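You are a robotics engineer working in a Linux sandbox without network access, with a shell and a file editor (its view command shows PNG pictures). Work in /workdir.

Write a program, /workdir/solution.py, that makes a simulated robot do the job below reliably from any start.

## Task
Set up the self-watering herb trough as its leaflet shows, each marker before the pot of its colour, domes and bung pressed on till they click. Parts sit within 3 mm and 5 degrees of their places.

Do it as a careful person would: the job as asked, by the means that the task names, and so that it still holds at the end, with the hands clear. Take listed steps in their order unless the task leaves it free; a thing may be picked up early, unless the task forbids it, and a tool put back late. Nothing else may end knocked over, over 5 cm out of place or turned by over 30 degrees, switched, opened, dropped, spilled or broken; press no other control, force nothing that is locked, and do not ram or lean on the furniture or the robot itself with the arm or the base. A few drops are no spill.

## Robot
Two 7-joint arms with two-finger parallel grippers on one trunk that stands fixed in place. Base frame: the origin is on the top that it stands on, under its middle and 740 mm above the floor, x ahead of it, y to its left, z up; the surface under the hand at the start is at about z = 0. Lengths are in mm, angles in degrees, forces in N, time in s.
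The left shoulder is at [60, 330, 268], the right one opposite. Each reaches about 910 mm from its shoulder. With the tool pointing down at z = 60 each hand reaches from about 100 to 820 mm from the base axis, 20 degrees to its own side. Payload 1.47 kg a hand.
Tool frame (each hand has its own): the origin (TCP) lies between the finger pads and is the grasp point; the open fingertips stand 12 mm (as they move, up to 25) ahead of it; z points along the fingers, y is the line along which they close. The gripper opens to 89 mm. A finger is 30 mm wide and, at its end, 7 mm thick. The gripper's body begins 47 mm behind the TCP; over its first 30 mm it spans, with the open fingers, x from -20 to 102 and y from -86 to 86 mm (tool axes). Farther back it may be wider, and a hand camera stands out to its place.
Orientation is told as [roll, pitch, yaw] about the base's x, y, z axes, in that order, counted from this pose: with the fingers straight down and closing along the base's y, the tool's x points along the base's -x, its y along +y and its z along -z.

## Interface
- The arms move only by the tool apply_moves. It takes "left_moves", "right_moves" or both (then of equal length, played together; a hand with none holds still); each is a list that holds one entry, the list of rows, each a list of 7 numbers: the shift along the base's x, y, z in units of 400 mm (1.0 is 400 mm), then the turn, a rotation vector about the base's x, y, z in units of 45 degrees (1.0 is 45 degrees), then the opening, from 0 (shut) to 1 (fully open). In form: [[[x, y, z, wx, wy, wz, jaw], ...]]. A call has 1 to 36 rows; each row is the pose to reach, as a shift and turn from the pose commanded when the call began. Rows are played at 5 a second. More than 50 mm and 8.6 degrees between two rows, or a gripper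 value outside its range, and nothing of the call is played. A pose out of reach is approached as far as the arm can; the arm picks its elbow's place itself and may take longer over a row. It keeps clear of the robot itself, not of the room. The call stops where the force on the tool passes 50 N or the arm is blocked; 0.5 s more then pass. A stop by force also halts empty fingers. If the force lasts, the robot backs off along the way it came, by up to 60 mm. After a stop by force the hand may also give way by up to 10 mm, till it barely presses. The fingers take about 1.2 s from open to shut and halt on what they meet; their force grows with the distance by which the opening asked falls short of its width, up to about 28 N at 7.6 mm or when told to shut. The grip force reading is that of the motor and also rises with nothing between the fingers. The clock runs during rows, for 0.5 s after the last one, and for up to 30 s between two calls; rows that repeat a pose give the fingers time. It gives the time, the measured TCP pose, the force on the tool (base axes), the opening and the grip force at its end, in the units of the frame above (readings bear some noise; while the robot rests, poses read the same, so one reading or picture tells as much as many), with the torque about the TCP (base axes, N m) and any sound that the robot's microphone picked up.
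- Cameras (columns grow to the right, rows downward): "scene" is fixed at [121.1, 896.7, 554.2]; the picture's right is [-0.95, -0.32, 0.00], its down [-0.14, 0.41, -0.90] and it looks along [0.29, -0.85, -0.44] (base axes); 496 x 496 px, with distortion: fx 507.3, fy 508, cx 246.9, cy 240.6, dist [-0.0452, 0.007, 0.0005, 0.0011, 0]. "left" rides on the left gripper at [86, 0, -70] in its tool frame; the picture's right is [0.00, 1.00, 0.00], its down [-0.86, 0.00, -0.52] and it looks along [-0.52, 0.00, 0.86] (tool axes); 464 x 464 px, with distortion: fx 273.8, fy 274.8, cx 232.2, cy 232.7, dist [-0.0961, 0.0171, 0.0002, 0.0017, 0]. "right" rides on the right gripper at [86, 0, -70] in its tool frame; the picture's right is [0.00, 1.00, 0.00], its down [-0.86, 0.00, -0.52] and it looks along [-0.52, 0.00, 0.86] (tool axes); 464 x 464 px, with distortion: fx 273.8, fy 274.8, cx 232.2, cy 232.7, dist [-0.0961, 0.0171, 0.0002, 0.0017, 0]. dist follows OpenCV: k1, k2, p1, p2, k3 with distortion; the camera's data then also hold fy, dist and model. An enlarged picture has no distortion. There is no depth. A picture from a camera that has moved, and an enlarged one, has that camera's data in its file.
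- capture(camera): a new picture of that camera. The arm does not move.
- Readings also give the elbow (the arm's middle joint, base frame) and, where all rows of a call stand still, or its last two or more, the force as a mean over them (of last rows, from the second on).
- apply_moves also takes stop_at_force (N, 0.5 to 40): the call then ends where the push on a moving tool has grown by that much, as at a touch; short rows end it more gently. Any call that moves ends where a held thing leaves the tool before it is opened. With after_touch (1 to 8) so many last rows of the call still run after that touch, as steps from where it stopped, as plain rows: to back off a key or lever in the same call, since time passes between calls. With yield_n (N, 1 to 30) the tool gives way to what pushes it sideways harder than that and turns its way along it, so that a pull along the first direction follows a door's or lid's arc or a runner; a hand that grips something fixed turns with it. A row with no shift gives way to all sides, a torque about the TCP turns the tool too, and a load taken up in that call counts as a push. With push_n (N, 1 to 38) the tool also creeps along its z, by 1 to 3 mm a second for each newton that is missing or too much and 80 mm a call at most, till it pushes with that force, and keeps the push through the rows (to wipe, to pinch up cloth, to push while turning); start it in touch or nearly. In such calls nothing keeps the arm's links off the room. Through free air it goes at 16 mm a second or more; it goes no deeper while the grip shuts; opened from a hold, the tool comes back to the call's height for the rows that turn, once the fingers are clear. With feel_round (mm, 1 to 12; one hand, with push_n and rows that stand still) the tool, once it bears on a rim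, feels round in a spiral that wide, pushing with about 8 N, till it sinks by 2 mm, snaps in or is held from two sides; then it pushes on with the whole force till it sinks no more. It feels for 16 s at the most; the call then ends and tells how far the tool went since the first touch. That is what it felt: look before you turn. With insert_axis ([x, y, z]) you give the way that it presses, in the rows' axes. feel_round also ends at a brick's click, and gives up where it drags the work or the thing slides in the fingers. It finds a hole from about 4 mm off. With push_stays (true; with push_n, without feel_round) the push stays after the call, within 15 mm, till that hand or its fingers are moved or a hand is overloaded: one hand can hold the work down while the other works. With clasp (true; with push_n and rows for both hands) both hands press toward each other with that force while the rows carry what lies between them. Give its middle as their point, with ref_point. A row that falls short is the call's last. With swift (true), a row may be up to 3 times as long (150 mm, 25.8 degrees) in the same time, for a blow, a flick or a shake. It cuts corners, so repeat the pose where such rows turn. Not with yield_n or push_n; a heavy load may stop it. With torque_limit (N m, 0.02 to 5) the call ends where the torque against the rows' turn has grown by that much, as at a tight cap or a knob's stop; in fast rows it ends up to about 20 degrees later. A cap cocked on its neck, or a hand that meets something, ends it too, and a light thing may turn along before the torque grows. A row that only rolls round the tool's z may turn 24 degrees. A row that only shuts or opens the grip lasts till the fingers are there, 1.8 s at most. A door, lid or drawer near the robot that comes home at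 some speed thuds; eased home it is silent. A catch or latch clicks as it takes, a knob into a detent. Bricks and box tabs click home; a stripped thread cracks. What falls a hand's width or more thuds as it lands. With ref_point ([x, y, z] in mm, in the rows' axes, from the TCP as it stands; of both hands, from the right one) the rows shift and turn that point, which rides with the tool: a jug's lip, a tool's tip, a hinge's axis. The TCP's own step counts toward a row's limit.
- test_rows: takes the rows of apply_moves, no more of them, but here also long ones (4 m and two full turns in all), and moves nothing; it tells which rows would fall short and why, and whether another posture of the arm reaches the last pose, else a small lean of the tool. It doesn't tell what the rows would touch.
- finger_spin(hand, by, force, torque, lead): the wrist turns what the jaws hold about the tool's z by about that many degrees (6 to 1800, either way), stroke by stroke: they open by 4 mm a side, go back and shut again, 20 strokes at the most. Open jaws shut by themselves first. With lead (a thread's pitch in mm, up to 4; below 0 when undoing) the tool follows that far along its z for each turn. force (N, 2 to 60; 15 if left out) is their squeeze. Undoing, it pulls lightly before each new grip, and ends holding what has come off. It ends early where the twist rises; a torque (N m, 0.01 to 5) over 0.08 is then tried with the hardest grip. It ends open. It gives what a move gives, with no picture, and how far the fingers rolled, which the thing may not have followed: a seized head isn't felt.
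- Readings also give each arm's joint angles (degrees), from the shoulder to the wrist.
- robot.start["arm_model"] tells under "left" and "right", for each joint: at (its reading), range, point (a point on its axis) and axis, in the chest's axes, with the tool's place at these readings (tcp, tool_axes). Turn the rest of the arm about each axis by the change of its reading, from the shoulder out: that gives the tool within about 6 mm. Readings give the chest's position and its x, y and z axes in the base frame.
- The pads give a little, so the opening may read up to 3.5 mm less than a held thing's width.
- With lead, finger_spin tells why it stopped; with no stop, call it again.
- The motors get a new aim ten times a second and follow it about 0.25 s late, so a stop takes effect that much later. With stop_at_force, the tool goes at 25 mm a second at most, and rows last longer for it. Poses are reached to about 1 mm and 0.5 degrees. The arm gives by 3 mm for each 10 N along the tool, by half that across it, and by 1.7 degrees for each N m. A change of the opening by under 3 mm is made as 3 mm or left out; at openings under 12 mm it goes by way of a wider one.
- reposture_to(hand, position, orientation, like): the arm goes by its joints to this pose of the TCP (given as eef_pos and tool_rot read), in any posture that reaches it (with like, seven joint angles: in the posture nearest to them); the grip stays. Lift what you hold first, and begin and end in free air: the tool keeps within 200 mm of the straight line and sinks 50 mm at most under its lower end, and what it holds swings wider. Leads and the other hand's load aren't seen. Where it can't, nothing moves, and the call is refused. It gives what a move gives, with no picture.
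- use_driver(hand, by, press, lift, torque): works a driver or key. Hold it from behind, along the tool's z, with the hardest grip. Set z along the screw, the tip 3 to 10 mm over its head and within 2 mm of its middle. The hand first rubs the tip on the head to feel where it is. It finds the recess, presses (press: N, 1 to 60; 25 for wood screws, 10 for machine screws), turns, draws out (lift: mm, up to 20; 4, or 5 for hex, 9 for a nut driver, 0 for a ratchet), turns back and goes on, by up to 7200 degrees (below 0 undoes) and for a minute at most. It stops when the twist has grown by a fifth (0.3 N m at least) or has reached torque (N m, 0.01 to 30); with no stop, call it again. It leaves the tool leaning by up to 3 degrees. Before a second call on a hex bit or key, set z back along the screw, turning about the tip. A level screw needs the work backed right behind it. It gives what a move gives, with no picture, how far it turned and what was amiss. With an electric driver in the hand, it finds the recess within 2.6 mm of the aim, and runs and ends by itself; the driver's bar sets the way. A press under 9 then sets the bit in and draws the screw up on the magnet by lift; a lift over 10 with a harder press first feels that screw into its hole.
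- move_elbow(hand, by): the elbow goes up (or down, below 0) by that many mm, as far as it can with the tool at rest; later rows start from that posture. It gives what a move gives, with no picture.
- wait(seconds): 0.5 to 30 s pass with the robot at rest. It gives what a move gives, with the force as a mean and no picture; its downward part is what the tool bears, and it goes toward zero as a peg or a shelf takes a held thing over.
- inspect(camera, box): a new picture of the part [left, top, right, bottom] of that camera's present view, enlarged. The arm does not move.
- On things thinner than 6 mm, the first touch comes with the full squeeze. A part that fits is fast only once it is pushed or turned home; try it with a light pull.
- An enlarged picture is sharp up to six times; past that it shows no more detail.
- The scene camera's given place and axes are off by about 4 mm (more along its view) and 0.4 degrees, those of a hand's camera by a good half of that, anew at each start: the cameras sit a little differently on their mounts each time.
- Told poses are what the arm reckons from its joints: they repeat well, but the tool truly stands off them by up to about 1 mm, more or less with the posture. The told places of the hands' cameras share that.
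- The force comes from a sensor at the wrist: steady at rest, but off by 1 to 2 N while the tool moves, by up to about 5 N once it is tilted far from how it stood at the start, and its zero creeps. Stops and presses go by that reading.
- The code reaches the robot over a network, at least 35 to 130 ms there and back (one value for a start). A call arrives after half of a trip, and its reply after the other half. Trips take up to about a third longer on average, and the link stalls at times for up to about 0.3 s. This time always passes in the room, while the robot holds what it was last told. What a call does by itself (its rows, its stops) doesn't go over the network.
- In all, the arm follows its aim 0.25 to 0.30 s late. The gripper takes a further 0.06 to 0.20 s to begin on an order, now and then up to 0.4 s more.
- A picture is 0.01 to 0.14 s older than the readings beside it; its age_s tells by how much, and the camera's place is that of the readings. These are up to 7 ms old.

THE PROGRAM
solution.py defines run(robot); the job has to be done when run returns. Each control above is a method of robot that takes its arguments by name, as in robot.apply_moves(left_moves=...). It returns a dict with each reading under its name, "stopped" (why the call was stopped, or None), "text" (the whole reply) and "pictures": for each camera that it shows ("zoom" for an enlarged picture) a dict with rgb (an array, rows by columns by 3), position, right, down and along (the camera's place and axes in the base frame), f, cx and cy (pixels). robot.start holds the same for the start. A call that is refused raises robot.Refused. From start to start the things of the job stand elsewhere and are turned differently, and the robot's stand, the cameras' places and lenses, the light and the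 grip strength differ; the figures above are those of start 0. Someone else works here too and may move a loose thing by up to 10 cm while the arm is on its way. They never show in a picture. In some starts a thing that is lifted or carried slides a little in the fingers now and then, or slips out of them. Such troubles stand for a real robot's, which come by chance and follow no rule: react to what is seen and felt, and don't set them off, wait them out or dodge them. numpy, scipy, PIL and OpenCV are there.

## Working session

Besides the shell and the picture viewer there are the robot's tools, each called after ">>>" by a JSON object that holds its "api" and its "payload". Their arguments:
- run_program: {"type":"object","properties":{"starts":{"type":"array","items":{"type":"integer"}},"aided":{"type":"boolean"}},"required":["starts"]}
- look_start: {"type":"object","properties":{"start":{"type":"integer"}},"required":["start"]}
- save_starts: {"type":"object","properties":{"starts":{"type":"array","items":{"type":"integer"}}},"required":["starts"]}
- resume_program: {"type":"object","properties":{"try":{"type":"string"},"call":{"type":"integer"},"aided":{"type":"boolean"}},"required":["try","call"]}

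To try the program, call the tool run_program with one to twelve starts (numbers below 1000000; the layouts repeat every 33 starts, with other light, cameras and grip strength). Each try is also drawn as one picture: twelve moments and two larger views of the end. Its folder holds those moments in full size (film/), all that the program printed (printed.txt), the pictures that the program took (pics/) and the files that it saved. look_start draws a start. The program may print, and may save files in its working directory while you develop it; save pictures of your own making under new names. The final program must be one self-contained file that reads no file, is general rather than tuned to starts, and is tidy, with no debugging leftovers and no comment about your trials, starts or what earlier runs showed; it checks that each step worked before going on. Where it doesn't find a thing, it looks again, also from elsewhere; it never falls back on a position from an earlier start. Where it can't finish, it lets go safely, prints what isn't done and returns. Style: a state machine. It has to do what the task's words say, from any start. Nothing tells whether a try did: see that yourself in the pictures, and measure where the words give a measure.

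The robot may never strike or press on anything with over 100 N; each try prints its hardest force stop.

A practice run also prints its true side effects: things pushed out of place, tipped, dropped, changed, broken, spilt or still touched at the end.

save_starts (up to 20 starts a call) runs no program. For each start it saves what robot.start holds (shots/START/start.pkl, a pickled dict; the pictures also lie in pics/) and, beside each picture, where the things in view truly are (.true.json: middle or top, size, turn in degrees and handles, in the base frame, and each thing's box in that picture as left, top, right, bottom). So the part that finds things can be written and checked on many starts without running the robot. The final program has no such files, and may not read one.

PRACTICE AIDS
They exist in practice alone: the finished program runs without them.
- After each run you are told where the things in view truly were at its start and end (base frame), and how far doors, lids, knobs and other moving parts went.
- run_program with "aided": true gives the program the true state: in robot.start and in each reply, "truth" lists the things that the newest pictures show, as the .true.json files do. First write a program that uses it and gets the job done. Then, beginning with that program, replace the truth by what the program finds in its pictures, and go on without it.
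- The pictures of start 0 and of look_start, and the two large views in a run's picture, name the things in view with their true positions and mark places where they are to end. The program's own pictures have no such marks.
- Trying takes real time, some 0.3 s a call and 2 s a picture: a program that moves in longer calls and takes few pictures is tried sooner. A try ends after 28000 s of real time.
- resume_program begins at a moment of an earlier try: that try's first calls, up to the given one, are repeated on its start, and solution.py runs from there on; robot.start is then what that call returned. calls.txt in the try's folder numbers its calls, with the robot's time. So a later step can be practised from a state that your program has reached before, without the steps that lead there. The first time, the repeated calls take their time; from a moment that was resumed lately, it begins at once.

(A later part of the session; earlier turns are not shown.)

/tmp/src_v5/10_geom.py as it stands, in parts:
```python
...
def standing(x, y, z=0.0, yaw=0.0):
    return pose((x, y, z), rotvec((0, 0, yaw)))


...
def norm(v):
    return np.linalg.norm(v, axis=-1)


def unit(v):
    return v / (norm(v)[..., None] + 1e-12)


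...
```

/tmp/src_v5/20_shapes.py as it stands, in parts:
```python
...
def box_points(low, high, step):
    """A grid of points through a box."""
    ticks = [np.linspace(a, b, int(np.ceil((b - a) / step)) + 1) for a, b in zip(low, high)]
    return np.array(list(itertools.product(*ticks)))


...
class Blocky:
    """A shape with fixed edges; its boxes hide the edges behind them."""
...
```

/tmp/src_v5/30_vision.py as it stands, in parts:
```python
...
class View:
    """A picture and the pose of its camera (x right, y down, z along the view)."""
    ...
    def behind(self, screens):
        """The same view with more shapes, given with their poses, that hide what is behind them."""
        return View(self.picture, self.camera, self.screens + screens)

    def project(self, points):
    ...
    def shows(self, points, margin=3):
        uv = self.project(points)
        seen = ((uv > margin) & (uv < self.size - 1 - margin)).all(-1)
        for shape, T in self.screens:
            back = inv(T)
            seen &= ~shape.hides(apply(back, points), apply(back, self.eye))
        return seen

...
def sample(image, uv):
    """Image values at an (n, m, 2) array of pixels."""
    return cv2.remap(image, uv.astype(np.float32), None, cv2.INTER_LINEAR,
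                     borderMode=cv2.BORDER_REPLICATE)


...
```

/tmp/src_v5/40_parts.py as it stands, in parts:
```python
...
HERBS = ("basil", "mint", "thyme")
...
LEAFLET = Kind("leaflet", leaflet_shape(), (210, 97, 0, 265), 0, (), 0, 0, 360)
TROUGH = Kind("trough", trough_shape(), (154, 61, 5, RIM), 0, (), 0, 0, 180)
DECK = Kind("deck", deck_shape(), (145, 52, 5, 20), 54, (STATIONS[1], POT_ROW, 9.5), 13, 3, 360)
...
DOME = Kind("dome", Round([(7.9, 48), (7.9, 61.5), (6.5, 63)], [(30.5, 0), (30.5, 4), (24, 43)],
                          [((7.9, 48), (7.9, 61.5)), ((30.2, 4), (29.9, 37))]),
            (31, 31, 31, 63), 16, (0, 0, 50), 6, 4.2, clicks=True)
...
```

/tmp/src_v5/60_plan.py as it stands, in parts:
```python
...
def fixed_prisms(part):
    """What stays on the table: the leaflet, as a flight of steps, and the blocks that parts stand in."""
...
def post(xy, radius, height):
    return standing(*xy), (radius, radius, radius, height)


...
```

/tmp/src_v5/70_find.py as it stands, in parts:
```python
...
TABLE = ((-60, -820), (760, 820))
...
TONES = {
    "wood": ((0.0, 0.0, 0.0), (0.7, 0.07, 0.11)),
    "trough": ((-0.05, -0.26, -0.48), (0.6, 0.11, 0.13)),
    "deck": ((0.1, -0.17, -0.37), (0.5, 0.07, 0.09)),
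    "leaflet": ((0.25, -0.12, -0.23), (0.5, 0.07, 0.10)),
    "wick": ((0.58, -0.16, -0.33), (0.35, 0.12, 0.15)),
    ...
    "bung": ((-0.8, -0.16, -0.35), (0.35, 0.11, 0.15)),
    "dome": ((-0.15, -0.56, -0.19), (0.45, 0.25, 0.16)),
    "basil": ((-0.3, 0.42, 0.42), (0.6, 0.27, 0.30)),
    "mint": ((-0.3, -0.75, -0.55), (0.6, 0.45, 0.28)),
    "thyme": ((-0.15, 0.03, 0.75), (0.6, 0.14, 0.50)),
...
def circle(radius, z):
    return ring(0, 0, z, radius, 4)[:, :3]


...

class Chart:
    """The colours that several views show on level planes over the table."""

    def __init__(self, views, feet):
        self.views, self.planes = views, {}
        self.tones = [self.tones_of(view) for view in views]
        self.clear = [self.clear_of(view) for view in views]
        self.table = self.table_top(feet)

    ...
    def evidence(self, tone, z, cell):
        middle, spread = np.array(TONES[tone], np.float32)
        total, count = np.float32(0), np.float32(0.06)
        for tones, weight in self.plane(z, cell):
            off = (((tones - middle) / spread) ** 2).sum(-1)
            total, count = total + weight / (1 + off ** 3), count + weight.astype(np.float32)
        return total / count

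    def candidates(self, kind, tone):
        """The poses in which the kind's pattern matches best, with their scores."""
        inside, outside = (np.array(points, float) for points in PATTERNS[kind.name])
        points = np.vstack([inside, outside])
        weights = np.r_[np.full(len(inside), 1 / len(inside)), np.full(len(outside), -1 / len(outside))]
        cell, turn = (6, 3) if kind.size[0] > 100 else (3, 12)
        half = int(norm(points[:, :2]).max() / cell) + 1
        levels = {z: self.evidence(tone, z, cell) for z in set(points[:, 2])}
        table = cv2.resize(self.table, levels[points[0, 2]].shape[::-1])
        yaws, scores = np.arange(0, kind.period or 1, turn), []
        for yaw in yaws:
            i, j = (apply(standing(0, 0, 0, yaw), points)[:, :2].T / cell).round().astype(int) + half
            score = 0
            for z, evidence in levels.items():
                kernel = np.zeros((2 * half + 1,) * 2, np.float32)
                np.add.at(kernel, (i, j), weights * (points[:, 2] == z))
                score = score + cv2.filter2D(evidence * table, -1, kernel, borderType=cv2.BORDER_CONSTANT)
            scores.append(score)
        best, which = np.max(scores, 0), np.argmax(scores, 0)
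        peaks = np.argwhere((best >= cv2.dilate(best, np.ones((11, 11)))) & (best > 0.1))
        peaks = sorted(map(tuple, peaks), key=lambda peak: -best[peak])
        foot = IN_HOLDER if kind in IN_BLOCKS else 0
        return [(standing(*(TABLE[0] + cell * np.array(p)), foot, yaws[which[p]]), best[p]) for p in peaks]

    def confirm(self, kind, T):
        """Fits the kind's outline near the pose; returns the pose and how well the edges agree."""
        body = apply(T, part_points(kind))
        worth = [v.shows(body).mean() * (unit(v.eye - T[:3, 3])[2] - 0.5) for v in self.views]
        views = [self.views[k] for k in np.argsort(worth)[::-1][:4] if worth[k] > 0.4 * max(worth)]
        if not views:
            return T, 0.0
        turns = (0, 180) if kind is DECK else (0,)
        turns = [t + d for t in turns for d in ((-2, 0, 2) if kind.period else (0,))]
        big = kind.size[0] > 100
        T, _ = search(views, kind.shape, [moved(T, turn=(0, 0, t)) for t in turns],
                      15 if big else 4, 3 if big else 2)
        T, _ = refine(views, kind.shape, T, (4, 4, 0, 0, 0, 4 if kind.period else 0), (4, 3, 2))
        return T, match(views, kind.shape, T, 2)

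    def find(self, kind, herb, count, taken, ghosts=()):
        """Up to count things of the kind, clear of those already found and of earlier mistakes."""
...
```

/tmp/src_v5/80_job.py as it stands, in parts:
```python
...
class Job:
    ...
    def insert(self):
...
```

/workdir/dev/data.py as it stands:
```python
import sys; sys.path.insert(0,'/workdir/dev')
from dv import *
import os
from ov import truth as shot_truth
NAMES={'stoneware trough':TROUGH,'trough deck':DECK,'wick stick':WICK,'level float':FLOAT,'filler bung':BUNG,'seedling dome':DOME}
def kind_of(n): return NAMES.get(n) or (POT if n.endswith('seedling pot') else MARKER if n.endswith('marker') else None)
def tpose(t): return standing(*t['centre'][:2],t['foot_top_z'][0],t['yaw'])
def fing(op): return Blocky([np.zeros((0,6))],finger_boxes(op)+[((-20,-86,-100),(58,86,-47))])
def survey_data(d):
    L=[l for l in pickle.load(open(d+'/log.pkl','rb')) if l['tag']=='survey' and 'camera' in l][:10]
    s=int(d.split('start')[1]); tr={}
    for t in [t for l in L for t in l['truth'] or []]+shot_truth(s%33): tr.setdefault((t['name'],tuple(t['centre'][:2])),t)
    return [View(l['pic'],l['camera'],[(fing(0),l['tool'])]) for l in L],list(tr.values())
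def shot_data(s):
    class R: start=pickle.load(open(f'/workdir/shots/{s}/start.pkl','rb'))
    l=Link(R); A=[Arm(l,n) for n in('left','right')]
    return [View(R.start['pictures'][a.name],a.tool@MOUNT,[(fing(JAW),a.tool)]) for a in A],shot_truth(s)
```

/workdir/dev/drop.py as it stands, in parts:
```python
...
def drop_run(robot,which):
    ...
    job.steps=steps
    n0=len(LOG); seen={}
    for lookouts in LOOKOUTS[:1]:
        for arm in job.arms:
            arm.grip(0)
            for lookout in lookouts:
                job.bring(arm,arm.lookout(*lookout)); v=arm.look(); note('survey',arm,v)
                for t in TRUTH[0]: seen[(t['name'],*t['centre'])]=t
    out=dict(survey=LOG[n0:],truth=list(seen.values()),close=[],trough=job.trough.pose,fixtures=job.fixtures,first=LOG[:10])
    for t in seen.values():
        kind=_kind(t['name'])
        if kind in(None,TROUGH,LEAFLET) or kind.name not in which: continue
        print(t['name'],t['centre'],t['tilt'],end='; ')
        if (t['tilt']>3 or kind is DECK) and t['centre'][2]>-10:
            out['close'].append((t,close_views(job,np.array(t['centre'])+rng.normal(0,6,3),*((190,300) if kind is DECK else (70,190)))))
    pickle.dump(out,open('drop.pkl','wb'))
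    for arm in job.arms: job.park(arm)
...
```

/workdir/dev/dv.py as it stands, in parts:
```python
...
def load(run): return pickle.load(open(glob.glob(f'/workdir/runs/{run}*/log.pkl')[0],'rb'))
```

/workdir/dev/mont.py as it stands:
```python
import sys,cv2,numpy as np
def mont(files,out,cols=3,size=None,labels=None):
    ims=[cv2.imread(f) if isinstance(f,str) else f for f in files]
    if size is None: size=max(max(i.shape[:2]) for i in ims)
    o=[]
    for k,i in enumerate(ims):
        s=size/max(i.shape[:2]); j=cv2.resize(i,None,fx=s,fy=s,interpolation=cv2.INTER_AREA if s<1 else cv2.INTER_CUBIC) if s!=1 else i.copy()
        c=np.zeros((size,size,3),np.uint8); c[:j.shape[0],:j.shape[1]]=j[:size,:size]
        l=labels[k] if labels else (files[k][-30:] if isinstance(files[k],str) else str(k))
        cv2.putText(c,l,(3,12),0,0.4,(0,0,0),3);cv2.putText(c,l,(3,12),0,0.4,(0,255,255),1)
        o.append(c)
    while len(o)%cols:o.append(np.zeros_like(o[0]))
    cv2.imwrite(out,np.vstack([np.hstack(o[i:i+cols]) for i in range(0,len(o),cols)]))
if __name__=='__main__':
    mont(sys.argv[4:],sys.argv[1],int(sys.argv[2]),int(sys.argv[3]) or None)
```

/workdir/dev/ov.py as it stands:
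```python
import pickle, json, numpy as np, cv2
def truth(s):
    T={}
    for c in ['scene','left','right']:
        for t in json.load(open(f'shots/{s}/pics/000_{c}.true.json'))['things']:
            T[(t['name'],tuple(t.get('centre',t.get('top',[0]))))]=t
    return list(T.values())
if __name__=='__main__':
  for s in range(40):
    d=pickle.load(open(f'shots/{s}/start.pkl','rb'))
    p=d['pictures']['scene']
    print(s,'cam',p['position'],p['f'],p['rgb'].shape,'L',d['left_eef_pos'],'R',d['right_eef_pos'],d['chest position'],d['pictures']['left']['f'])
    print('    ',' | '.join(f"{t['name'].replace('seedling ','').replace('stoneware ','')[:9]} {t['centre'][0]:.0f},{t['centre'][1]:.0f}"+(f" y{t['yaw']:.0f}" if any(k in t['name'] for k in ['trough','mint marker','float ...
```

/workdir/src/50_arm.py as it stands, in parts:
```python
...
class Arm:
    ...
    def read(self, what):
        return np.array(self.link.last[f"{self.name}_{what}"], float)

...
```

View /tmp/a.png

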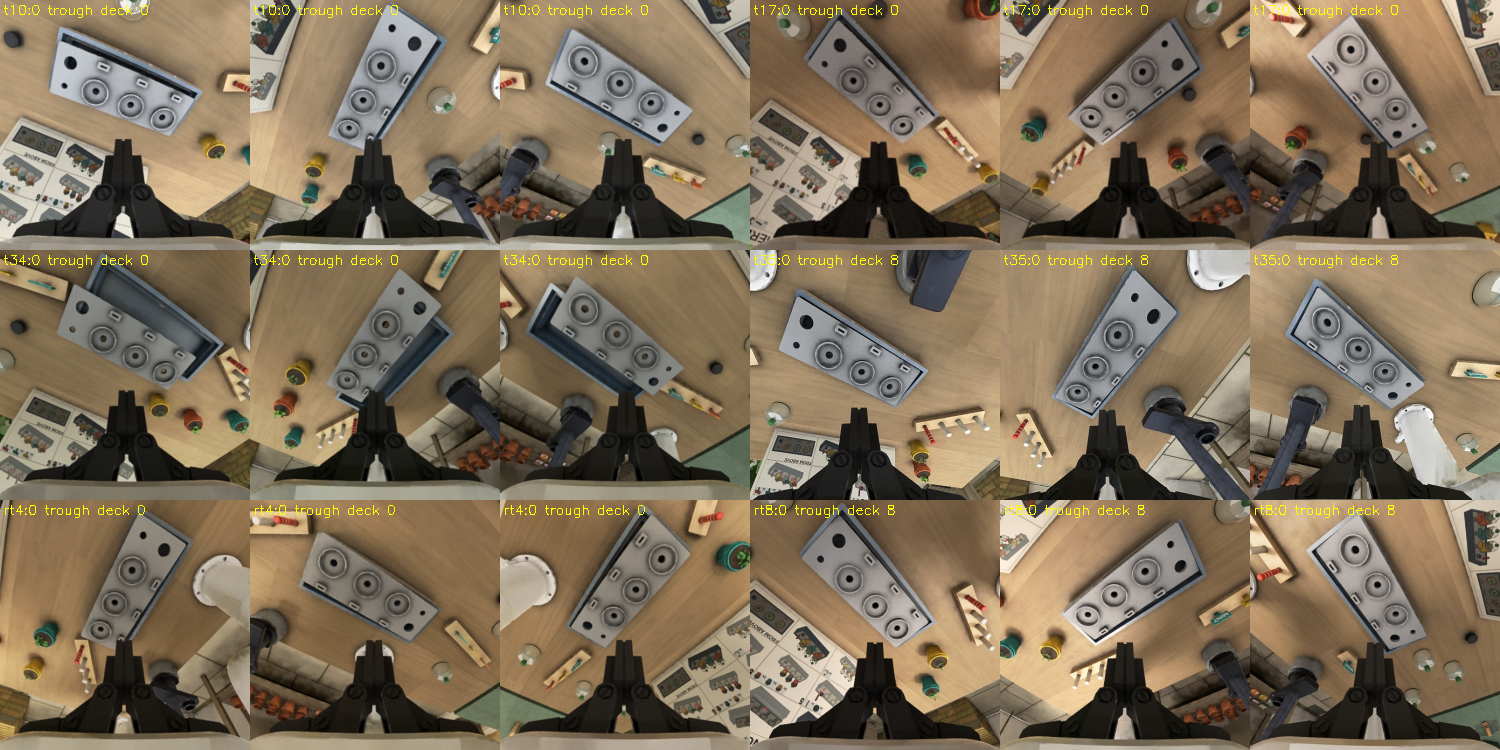

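```bash
cd /workdir && cat > dev/fall.py <<'E'
import sys,time; sys.path.insert(0,'/workdir/dev')
import dv
from data import *
dv.note=lambda *a:None
def load_drop(r):
    D=pickle.load(open(f'/workdir/runs/{r}/drop.pkl','rb'))
    D['views']=[View(l['pic'],l['camera'],[(fing(0),l['tool'])]) for l in D['survey']]
    D['firstviews']=[View(l['pic'],l['camera'],[(fing(0),l['tool'])]) for l in D['first']]
    D['close']=[(t,[View(p,c,[(fing(0),T)]) for p,c,T,_ in V],V[1][3]) for t,V in D['close']]
    return D
FEET=np.array([(60,330),(60,-330),(0,0)])
def tone_of(n): return next((h for h in HERBS if h in n),None) or kind_of(n).name
def like(tones,tone):
    m,s=np.array(TONES[tone],np.float32); off=(((tones-m)/s)**2).sum(-1); return 1/(1+off**3)
E
cat > /tmp/t1.py <<'E'
from fall import *
D=load_drop('027_start1'); ch=Chart(D['views'],FEET)
ims=[]
for tone in ['dome','wick','float','basil','bung']:
    E=np.array([cv2.GaussianBlur(ch.evidence(tone,z,3),(0,0),1) for z in range(5,90,12)]); 
    im=(np.clip(E.max(0)*(2 if tone=='dome' else 1),0,1)*255).astype(np.uint8); im=cv2.cvtColor(im,cv2.COLOR_GRAY2BGR)
    for t in D['truth']:
        if kind_of(t['name']) and tone_of(t['name'])==tone: cv2.circle(im,tuple(((np.array(t['centre'][:2])-TABLE[0])/3).round().astype(int)[::-1].tolist()),15,(0,0,255))
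    cv2.putText(im,tone,(3,14),0,.5,(0,255,255),1); ims.append(im)
ims.append(cv2.resize(D['views'][2].rgb[:,:,::-1],ims[0].shape[1::-1]))
cv2.imwrite('/tmp/a.png',cv2.resize(np.vstack([np.hstack(ims[i:i+2]) for i in(0,2,4)]),None,fx=1.4,fy=1.4))
E
PYTHONPATH=dev python /tmp/t1.py
```

```text
Traceback (most recent call last):
  File "/tmp/t1.py", line 1, in <module>
    from fall import *
  File "/workdir/dev/fall.py", line 2, in <module>
    import dv
  File "/workdir/dev/dv.py", line 4, in <module>
    for f in sorted(glob.glob('/workdir/src/[0-9]*.py')): exec(compile(open(f).read(),f,'exec'))
                                                          ~~~~^^^^^^^^^^^^^^^^^^^^^^^^^^^^^^^^^^
  File "/workdir/src/10_geom.py", line 5, in <module>
    import cv2
ModuleNotFoundError: No module named 'cv2'
```

View /tmp/a.png

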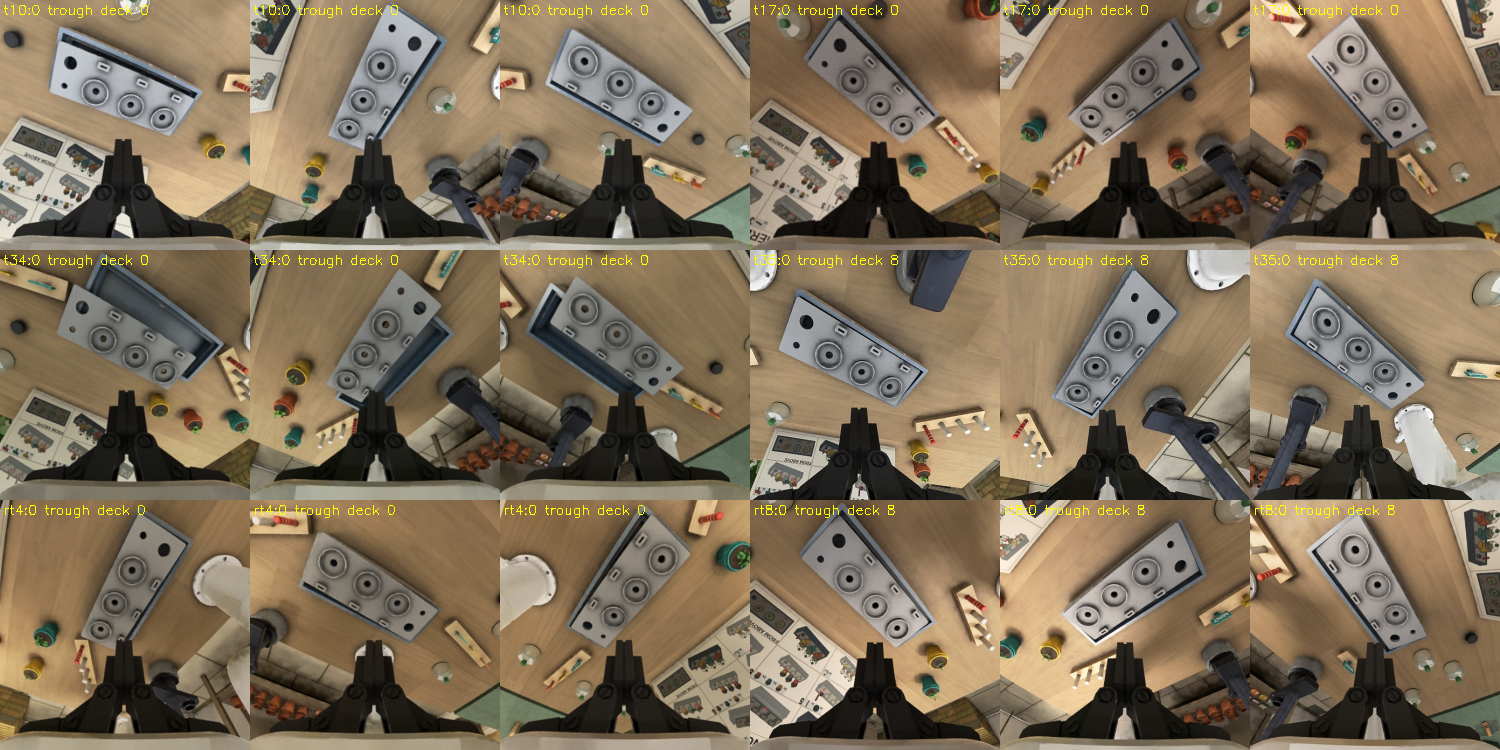

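```bash
cd /workdir && sed -i '1i import sys; sys.path.insert(0,"/workdir/dev")' /tmp/t1.py && python /tmp/t1.py
```

```text
(no output)
```

View /tmp/a.png

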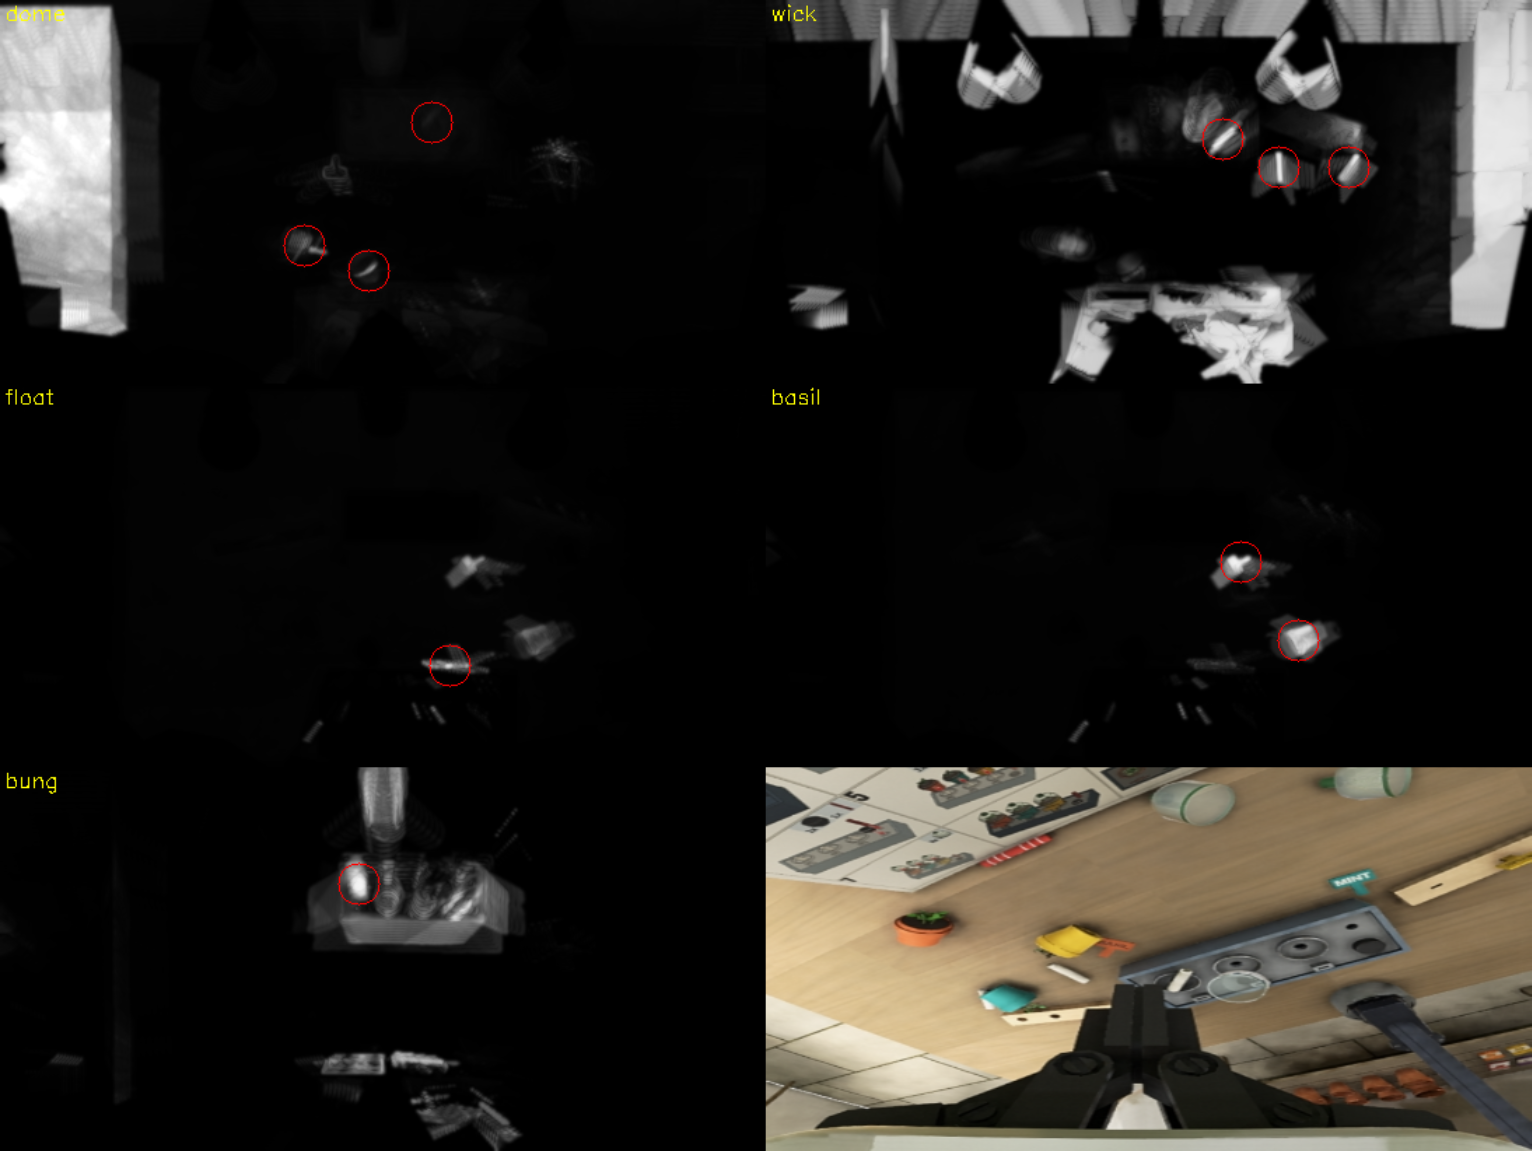

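```bash
cd /workdir && cat > /tmp/t2.py <<'E'
import sys; sys.path.insert(0,"/workdir/dev")
from fall import *
def go(name,V,truth):
    ch=Chart(V,FEET)
    for t in truth:
        if 'dome' in t['name'] and t['tilt']>30:
            P=np.array(t['centre'])+box_points((-14,-14,0),(14,14,0),4); out=[]
            for v,tn,cl in zip(V,ch.tones,ch.clear):
                if v.shows(P).all() and unit(v.eye-P[0])[2]>.65: out.append(np.median(sample(tn,v.project(P)[None])[0],0))
            print(name,t['centre'],t['tilt'],*np.array(out))
for r in ['027_start0','027_start1','027_start3']:
    D=load_drop(r); go(r,D['views'],D['truth'])
for r in ['025_start128','022_start124']:
    L=[l for l in pickle.load(open(f'runs/{r}/log.pkl','rb')) if l['tag']=='survey'][-20:-10]
    go(r,[View(l['pic'],l['camera'],[(fing(0),l['tool'])]) for l in L],list({tuple(t['centre']):t for l in L for t in l['truth']}.values()))
E
python /tmp/t2.py
```

```text
027_start0 [409.0, -227.0, 26.0] 133 [-0.01 -0.2  -0.22] [ 0.13 -0.19 -0.21] [ 0.17 -0.19 -0.23] [ 0.05 -0.2  -0.22] [ 0.07 -0.14 -0.19] [ 0.13 -0.2  -0.23]
027_start0 [348.0, -35.0, 75.0] 116 [-0.05 -0.23 -0.32] [-0.01 -0.23 -0.31] [ 0.23 -0.23 -0.34]
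027_start1 [520.0, -30.0, 26.0] 133 [ 0.2  -0.21 -0.26] [ 0.1  -0.2  -0.24] [ 0.16 -0.2  -0.24]
027_start1 [465.0, -169.0, 26.0] 133 [ 0.12 -0.15 -0.23] [ 0.19 -0.14 -0.21] [ 0.3  -0.19 -0.27] [ 0.21 -0.2  -0.27] [ 0.15 -0.16 -0.23]
027_start1 [201.0, 103.0, 79.0] 153 [ 0.17 -0.22 -0.36] [ 0.14 -0.22 -0.35] [ 0.27 -0.22 -0.36] [ 0.23 -0.22 -0.35] [ 0.29 -0.22 -0.35]
027_start3 [371.0, -316.0, 26.0] 133 [ 0.16 -0.14 -0.2 ] [ 0.13 -0.19 -0.25] [ 0.33 -0.19 -0.27] [ 0.33 -0.2  -0.27] [ 0.13 -0.15 -0.22]
027_start3 [-35.0, -195.0, 26.0] 133 [ 0.34 -0.21 -0.27]
027_start3 [424.0, -51.0, 27.0] 118 [ 0.12 -0.2  -0.31] [-0.08 -0.15 -0.25] [ 0.2  -0.21 -0.31]
025_start128 [516.0, -395.0, 26.0] 133 [ 0.09 -0.2  -0.21] [ 0.12 -0.22 -0.24] [ 0.13 -0.19 -0.21] [ 0.16 -0.14 -0.2 ] [ 0.15 -0.18 -0.2 ]
022_start124 [520.0, -492.0, 27.0] 115 [ 0.19 -0.21 -0.24] [ 0.32 -0.2  -0.26] [ 0.26 -0.2  -0.24]
```

```bash
cd /workdir && python - <<'E'
import re
p='src/70_find.py'; s=open(p).read()
s=s.replace('''    "dome": ((-0.15, -0.56, -0.19), (0.45, 0.25, 0.16)),
''','''    "dome": ((-0.15, -0.56, -0.19), (0.45, 0.25, 0.16)),
    "glass": ((0.15, -0.19, -0.24), (0.35, 0.07, 0.08)),
''')
s=s.replace('''    def confirm(self, kind, T):''','''    def patches(self, tone, radius):
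        """The middles of the patches of that tone and about that size, at any height, best first."""
        levels = np.arange(5, 95, 14)
        scores = np.array([cv2.GaussianBlur(e, (0, 0), radius / 5) - cv2.GaussianBlur(e, (0, 0), radius / 1.5)
                           for e in (self.evidence(tone, z, 3) for z in levels)])
        best = scores.max(0) * cv2.resize(self.table, scores.shape[:0:-1])
        return [(np.array([*(TABLE[0] + 3 * np.array(p)), levels[scores[:, *p].argmax()]], float), best[p])
                for p in peaks_of(best, 25, 0.06)]

    def confirm(self, kind, T):''')
s=s.replace('''        peaks = np.argwhere((best >= cv2.dilate(best, np.ones((11, 11)))) & (best > 0.1))
        peaks = sorted(map(tuple, peaks), key=lambda peak: -best[peak])
''','''        peaks = peaks_of(best, 11, 0.1)
''')
s=s.replace('''class Chart:''','''def peaks_of(scores, span, least):
    peaks = np.argwhere((scores >= cv2.dilate(scores, np.ones((span, span)))) & (scores > least))
    return sorted(map(tuple, peaks), key=lambda peak: -scores[peak])


class Chart:''')
s=s.replace("scores[:, *p]","scores[:, p[0], p[1]]")
open(p,'w').write(s)
E
cat > /tmp/t3.py <<'E'
import sys; sys.path.insert(0,"/workdir/dev")
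from fall import *
RAD={'wick':14,'float':14,'bung':16,'pot':28,'marker':16,'dome':28}
def go(name,V,truth,leaf):
    for t in truth:
        k=kind_of(t['name'])
        if k in(None,TROUGH,DECK) or (t['tilt']<5 and t['foot_top_z'][0]<8): continue
        pr=list(leaf)+[post((60,330),80,330),post((60,-330),80,330),post((0,0),47,70),post((0,0),30,700)]
        for o in truth:
            ko=kind_of(o['name'])
            if o is not t and ko not in(None,TROUGH,DECK) and norm(np.array(o['centre'])-t['centre'])>60: r=max(ko.size[0],ko.size[3]/2*(o['tilt']>30)); pr.append((standing(*o['centre'][:2]),(r,r,r,o['centre'][2]+(ko.size[3]/2 if o['tilt']<30 else ko.size[1]))))
        sc=[(Blocky([np.zeros((0,6))],[((-a,-b,-5),(a,b,h))]),T) for T,(a,b,_,h) in pr]
        t0=time.time(); ch=Chart([v.behind(sc) for v in V],FEET); P=ch.patches('glass' if k is DOME else tone_of(t['name']),RAD[k.name])
        d=[norm(p[:2]-t['centre'][:2]) for p,_ in P]; hit=[i for i,x in enumerate(d) if x<35]
        print(name[-3:],t['name'][-13:],t['centre'],t['tilt'],'rank',hit[:1],[(P[i][0]-t['centre'],round(P[i][1],2)) for i in hit[:1]],'others',[(p.round(),round(s,2)) for i,(p,s) in enumerate(P) if i not in hit][:2],round(time.time()-t0,1))
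for r in ['027_start0','027_start1','027_start3']:
    D=load_drop(r); go(r,D['views'],D['truth'],D['fixtures'][:8])
for r in ['025_start128','022_start124','024_start116','016_start115']:
    A=pickle.load(open(f'runs/{r}/log.pkl','rb')); L=[l for l in A if l['tag']=='survey']; V=[View(l['pic'],l['camera'],[(fing(0),l['tool'])]) for l in L[-20:-10]]
    ch=Chart(V,FEET); leaf=fixed_prisms(ch.find(LEAFLET,'',1,[])[0])
    go(r,V,list({tuple(t['centre']):t for l in L[-20:-10] for t in l['truth']}.values()),leaf)
E
python /tmp/t3.py 2>&1 | sed -E 's/array|np.float32//g; s/ +/ /g'
```

```text
rt0 wick stick [443.0, -64.0, 7.0] 90 rank [2] [(([-2., -6., -2.]), (0.36))] others [(([ 717., -148., 33.]), (0.41)), (([ 696., -214., 89.]), (0.38))] 3.0
rt0 seedling pot [358.0, 128.0, 86.0] 0 rank [0] [(([ -4., -9., -39.]), (0.25))] others [] 3.1
rt0 wick stick [340.0, 8.0, 55.0] 90 rank [2] [(([-10., -6., 20.]), (0.34))] others [(([ 717., -148., 33.]), (0.41)), (([ 696., -214., 89.]), (0.38))] 2.9
rt0 seedling pot [622.0, 455.0, 29.0] 79 rank [0] [(([ -4., -12., -10.]), (0.29))] others [(([297., 164., 33.]), (0.1)), (([ 378., -118., 33.]), (0.07))] 3.1
rt0 mint marker [301.0, -182.0, 2.0] 90 rank [0] [(([2., 1., 3.]), (0.35))] others [(([294., 167., 33.]), (0.12)), (([279., 17., 5.]), (0.1))] 2.7
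rt0 wick stick [421.0, 235.0, 7.0] 90 rank [2] [(([-13., 1., -2.]), (0.36))] others [(([ 717., -148., 33.]), (0.41)), (([ 696., -214., 89.]), (0.38))] 2.6
rt0 thyme marker [213.0, -81.0, 2.0] 90 rank [0] [(([ 9., -1., 3.]), (0.56))] others [(([ 291., -148., 89.]), (0.09)), (([ 669., -133., 75.]), (0.07))] 2.8
rt0 level float [314.0, -51.0, 54.0] 90 rank [0] [(([-2., -4., 7.]), (0.24))] others [] 3.2
rt0 seedling dome [409.0, -227.0, 26.0] 133 rank [0] [(([-1., 1., 7.]), (0.36))] others [(([ 645., -184., 75.]), (0.3)), (([ 726., -250., 5.]), (0.14))] 2.9
rt0 seedling dome [348.0, -35.0, 75.0] 116 rank [] [] others [(([ 645., -184., 75.]), (0.3)), (([333., 5., 47.]), (0.14))] 2.9
rt1 wick stick [298.0, 279.0, 7.0] 90 rank [1] [(([-13., -1., -2.]), (0.42))] others [(([ 708., -160., 61.]), (0.5)), (([ 630., -133., 19.]), (0.4))] 2.9
rt1 seedling pot [490.0, 320.0, 29.0] 79 rank [0] [(([-4., 9., 4.]), (0.48))] others [] 3.1
rt1 basil marker [321.0, 197.0, 2.0] 90 rank [0] [(([ 0., -18., 3.]), (0.5))] others [] 3.1
rt1 wick stick [297.0, 427.0, 7.0] 90 rank [2] [(([-12., 10., -2.]), (0.39))] others [(([ 708., -160., 61.]), (0.5)), (([ 630., -133., 19.]), (0.4))] 2.8
rt1 seedling pot [285.0, 381.0, 29.0] 79 rank [0] [(([ 6., 2., -24.]), (0.25))] others [(([165., 203., 33.]), (0.08)), (([267., -73., 47.]), (0.07))] 2.9
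rt1 mint marker [295.0, -103.0, 2.0] 90 rank [0] [(([-1., 0., 3.]), (0.34))] others [(([261., 98., 19.]), (0.1)), (([165., 209., 47.]), (0.1))] 3.0
rt1 wick stick [236.0, 159.0, 62.0] 103 rank [1] [(([ 4., -4., -1.]), (0.42))] others [(([ 708., -160., 61.]), (0.5)), (([ 630., -133., 19.]), (0.4))] 3.0
rt1 seedling pot [371.0, 220.0, 29.0] 79 rank [0] [(([ 4., -11., 18.]), (0.5))] others [] 3.0
rt1 level float [543.0, 142.0, 6.0] 90 rank [0] [(([ 0., 31., -1.]), (0.19))] others [] 3.0
rt1 seedling dome [520.0, -30.0, 26.0] 133 rank [0] [(([-19., -13., -7.]), (0.33))] others [(([ 612., -124., 5.]), (0.26)), (([ -45., -442., 33.]), (0.1))] 3.1
rt1 seedling dome [465.0, -169.0, 26.0] 133 rank [0] [(([ 0., -6., -7.]), (0.45))] others [(([ 612., -124., 5.]), (0.26)), (([ -45., -442., 33.]), (0.1))] 3.0
rt1 seedling dome [201.0, 103.0, 79.0] 153 rank [6] [(([-21., -2., -4.]), (0.07))] others [(([ 609., -124., 5.]), (0.26)), (([ -45., -442., 33.]), (0.1))] 3.0
rt1 filler bung [190.0, -51.0, 52.0] 0 rank [0] [(([-1., -1., 9.]), (0.59))] others [(([189., 209., 5.]), (0.36)), (([255., 212., 5.]), (0.34))] 3.0
rt3 wick stick [406.0, 263.0, 7.0] 90 rank [2] [(([11., 12., -2.]), (0.41))] others [(([288., 359., 19.]), (0.49)), (([273., 410., 19.]), (0.48))] 2.8
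rt3 seedling pot [463.0, 612.0, 29.0] 79 rank [0] [(([17., -4., 4.]), (0.37))] others [] 2.9
rt3 basil marker [204.0, -332.0, 2.0] 90 rank [0] [(([12., 1., 3.]), (0.58))] others [] 2.9
rt3 wick stick [379.0, 363.0, 7.0] 90 rank [2] [(([11., 11., -2.]), (0.41))] others [(([288., 359., 19.]), (0.49)), (([273., 410., 19.]), (0.47))] 3.0
rt3 seedling pot [538.0, 300.0, 29.0] 80 rank [0] [(([ -4., 14., -10.]), (0.22))] others [(([303., 239., 47.]), (0.06)), (([381., 221., 33.]), (0.06))] 2.9
rt3 mint marker [321.0, -128.0, 7.0] 104 rank [0] [(([-3., 1., -2.]), (0.33))] others [(([387., 224., 33.]), (0.09)), (([297., 236., 47.]), (0.09))] 2.8
rt3 wick stick [264.0, 290.0, 7.0] 90 rank [] [] others [(([273., 410., 19.]), (0.47)), (([288., 362., 19.]), (0.45))] 2.9
rt3 seedling pot [220.0, 98.0, 29.0] 79 rank [0] [(([8., 0., 4.]), (0.57))] others [] 2.8
rt3 thyme marker [374.0, -201.0, 2.0] 90 rank [0] [(([-8., -1., 3.]), (0.47))] others [(([ 375., -295., 89.]), (0.18))] 2.9
rt3 level float [295.0, -123.0, 6.0] 90 rank [0] [(([-1., 2., -1.]), (0.29))] others [] 2.8
rt3 seedling dome [371.0, -316.0, 26.0] 133 rank [0] [(([-5., -9., -7.]), (0.41))] others [(([ -45., -103., 89.]), (0.17)), (([ -45., -238., 89.]), (0.12))] 2.6
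rt3 seedling dome [-35.0, -195.0, 26.0] 133 rank [0] [(([-10., 8., -7.]), (0.32))] others [(([-45., -97., 89.]), (0.12)), (([273., 413., 19.]), (0.11))] 2.6
rt3 seedling dome [424.0, -51.0, 27.0] 118 rank [0] [(([ 11., -16., -8.]), (0.38))] others [(([ -45., -103., 89.]), (0.17)), (([ -45., -238., 89.]), (0.12))] 2.7
rt3 filler bung [273.0, -145.0, 28.0] 0 rank [0] [(([0., 0., 5.]), (0.5))] others [(([303., 266., 47.]), (0.24)), (([414., 221., 47.]), (0.15))] 3.1
128 wick stick [262.0, -4.0, 42.0] 0 rank [] [] others [(([735., 209., 47.]), (0.4)), (([ -33., -226., 47.]), (0.34))] 3.2
128 seedling pot [263.0, -4.0, 86.0] 0 rank [0] [(([ -2., 3., -53.]), (0.06))] others [] 2.9
128 basil marker [210.0, -18.0, 72.0] 0 rank [0] [(([-3., 20., 17.]), (0.06))] others [] 2.9
128 wick stick [281.0, -80.0, 42.0] 0 rank [] [] others [(([735., 209., 47.]), (0.4)), (([ -33., -226., 47.]), (0.34))] 2.6
128 seedling pot [281.0, -79.0, 86.0] 0 rank [0] [(([-17., -3., -81.]), (0.13))] others [(([225., -94., 75.]), (0.13)), (([ 255., -253., 33.]), (0.07))] 2.7
128 mint marker [228.0, -93.0, 72.0] 0 rank [0] [(([-27., 8., -67.]), (0.23))] others [(([ 252., -253., 33.]), (0.11)), (([ 354., -232., 47.]), (0.08))] 2.8
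128 wick stick [299.0, -156.0, 42.0] 1 rank [] [] others [(([735., 209., 47.]), (0.4)), (([ -33., -226., 47.]), (0.34))] 2.6
128 seedling pot [300.0, -157.0, 86.0] 0 rank [0] [(([ -3., 3., -39.]), (0.22))] others [] 2.6
128 thyme marker [247.0, -169.0, 72.0] 0 rank [0] [(([-4., 0., 3.]), (0.27))] others [(([ 177., -124., 5.]), (0.12))] 2.4
128 level float [327.0, -215.0, 51.0] 0 rank [0] [(([ 0., -2., 24.]), (0.23))] others [] 2.6
128 seedling dome [516.0, -395.0, 26.0] 133 rank [0] [(([-3., 1., -7.]), (0.35))] others [(([-45., 458., 33.]), (0.18)), (([ 3., 470., 89.]), (0.18))] 2.9
128 seedling dome [281.0, -79.0, 128.0] 0 rank [8] [(([ 16., 15., -39.]), (0.07))] others [(([-45., 458., 33.]), (0.18)), (([ 3., 470., 89.]), (0.18))] 2.7
128 seedling dome [263.0, -4.0, 128.0] 0 rank [] [] others [(([-45., 458., 33.]), (0.18)), (([ 3., 470., 89.]), (0.18))] 2.9
128 filler bung [281.0, -224.0, 51.0] 0 rank [0] [(([ 1., -5., 10.]), (0.49))] others [(([ 354., -229., 5.]), (0.32)), (([ 327., -106., 5.]), (0.22))] 3.1
124 seedling pot [299.0, 66.0, 86.0] 0 rank [] [] others [(([240., 68., 75.]), (0.06))] 2.4
124 basil marker [246.0, 72.0, 72.0] 0 rank [0] [(([ -6., -1., -11.]), (0.14))] others [] 2.6
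124 seedling pot [290.0, -11.0, 86.0] 0 rank [1] [(([ 22., -2., -11.]), (0.12))] others [(([228., -4., 61.]), (0.13)), (([ 222., -163., 75.]), (0.07))] 3.0
124 mint marker [237.0, -4.0, 72.0] 0 rank [0] [(([-24., 0., -67.]), (0.29))] others [(([ 201., -169., 47.]), (0.11)), (([234., 116., 33.]), (0.08))] 2.9
124 wick stick [281.0, -89.0, 42.0] 0 rank [] [] others [(([306., 356., 19.]), (0.4)), (([ -6., -442., 75.]), (0.38))] 2.7
124 seedling pot [281.0, -90.0, 86.0] 0 rank [0] [(([ 7., 2., -25.]), (0.17))] others [] 3.0
124 thyme marker [227.0, -82.0, 72.0] 0 rank [0] [(([-5., 0., 3.]), (0.24))] others [(([306., -94., 89.]), (0.18)), (([186., -10., 5.]), (0.14))] 2.7
124 level float [286.0, -154.0, 51.0] 0 rank [0] [(([-4., -3., 24.]), (0.23))] others [] 2.7
124 seedling dome [290.0, -11.0, 128.0] 0 rank [] [] others [(([-45., 215., 89.]), (0.09)), (([ -45., -451., 33.]), (0.09))] 2.7
124 seedling dome [520.0, -492.0, 27.0] 115 rank [0] [(([-7., 2., -8.]), (0.47))] others [(([-45., 215., 89.]), (0.09)), (([ -45., -451., 33.]), (0.09))] 2.9
124 seedling dome [299.0, 66.0, 128.0] 0 rank [3] [(([ -2., 2., -39.]), (0.07))] others [(([-45., 215., 89.]), (0.09)), (([ -45., -451., 33.]), (0.09))] 2.8
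124 filler bung [238.0, -146.0, 51.0] 0 rank [0] [(([-1., -2., 10.]), (0.55))] others [(([261., 116., 5.]), (0.31)), (([ 306., -175., 5.]), (0.24))] 2.7
116 seedling pot [349.0, 152.0, 86.0] 0 rank [0] [(([ 5., -6., -25.]), (0.22))] others [] 2.5
116 basil marker [350.0, -424.0, 2.0] 90 rank [0] [(([7., 6., 3.]), (0.54))] others [] 2.4
116 seedling pot [345.0, 73.0, 86.0] 0 rank [0] [(([ 18., -5., -11.]), (0.16))] others [] 2.6
116 seedling pot [339.0, -4.0, 86.0] 0 rank [0] [(([18., 0., 3.]), (0.15))] others [] 2.6
116 level float [347.0, -68.0, 51.0] 0 rank [0] [(([-2., -2., 24.]), (0.19))] others [] 2.7
116 filler bung [300.0, -63.0, 51.0] 0 rank [0] [(([ 0., -1., 10.]), (0.59))] others [(([327., 215., 33.]), (0.27)), (([ 333., -142., 89.]), (0.25))] 2.8
115 wick stick [272.0, -279.0, 42.0] 0 rank [] [] others [(([732., 206., 61.]), (0.46)), (([ -21., -187., 61.]), (0.33))] 2.6
115 seedling pot [222.0, -130.0, 86.0] 0 rank [0] [(([ 0., 0., -39.]), (0.12))] others [] 2.8
115 basil marker [171.0, -147.0, 72.0] 0 rank [] [] others [] 2.6
115 wick stick [247.0, -205.0, 42.0] 7 rank [] [] others [(([732., 206., 61.]), (0.46)), (([ -21., -187., 61.]), (0.33))] 2.7
115 seedling pot [374.0, -248.0, 29.0] 79 rank [0] [(([-2., 10., 18.]), (0.33))] others [] 2.8
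115 mint marker [196.0, -222.0, 72.0] 0 rank [] [] others [(([ 159., -235., 5.]), (0.19)), (([ 237., -382., 47.]), (0.09))] 2.9
115 wick stick [222.0, -131.0, 42.0] 0 rank [] [] others [(([732., 206., 61.]), (0.46)), (([ -21., -187., 61.]), (0.33))] 2.6
115 seedling pot [272.0, -279.0, 86.0] 0 rank [0] [(([ 1., -4., -25.]), (0.28))] others [] 2.5
115 thyme marker [219.0, -296.0, 72.0] 6 rank [0] [(([-3., -2., 3.]), (0.31))] others [(([ 291., -286., 61.]), (0.18))] 2.9
115 level float [305.0, -335.0, 51.0] 0 rank [0] [(([-2., -5., 24.]), (0.2))] others [] 3.0
115 seedling dome [222.0, -130.0, 128.0] 0 rank [] [] others [(([ -45., -193., 33.]), (0.16)), (([240., 107., 61.]), (0.11))] 3.0
115 seedling dome [246.0, -204.0, 80.0] 0 rank [0] [(([ 0., 5., -5.]), (0.18))] others [(([ -45., -193., 33.]), (0.16)), (([240., 107., 61.]), (0.11))] 2.8
115 seedling dome [248.0, -204.0, 115.0] 2 rank [] [] others [(([ -45., -193., 33.]), (0.16)), (([240., 107., 61.]), (0.11))] 3.1
115 filler bung [258.0, -348.0, 51.0] 0 rank [0] [(([ -3., -13., 10.]), (0.42))] others [(([ 330., -343., 5.]), (0.28)), (([ 360., -286., 89.]), (0.22))] 3.0
```

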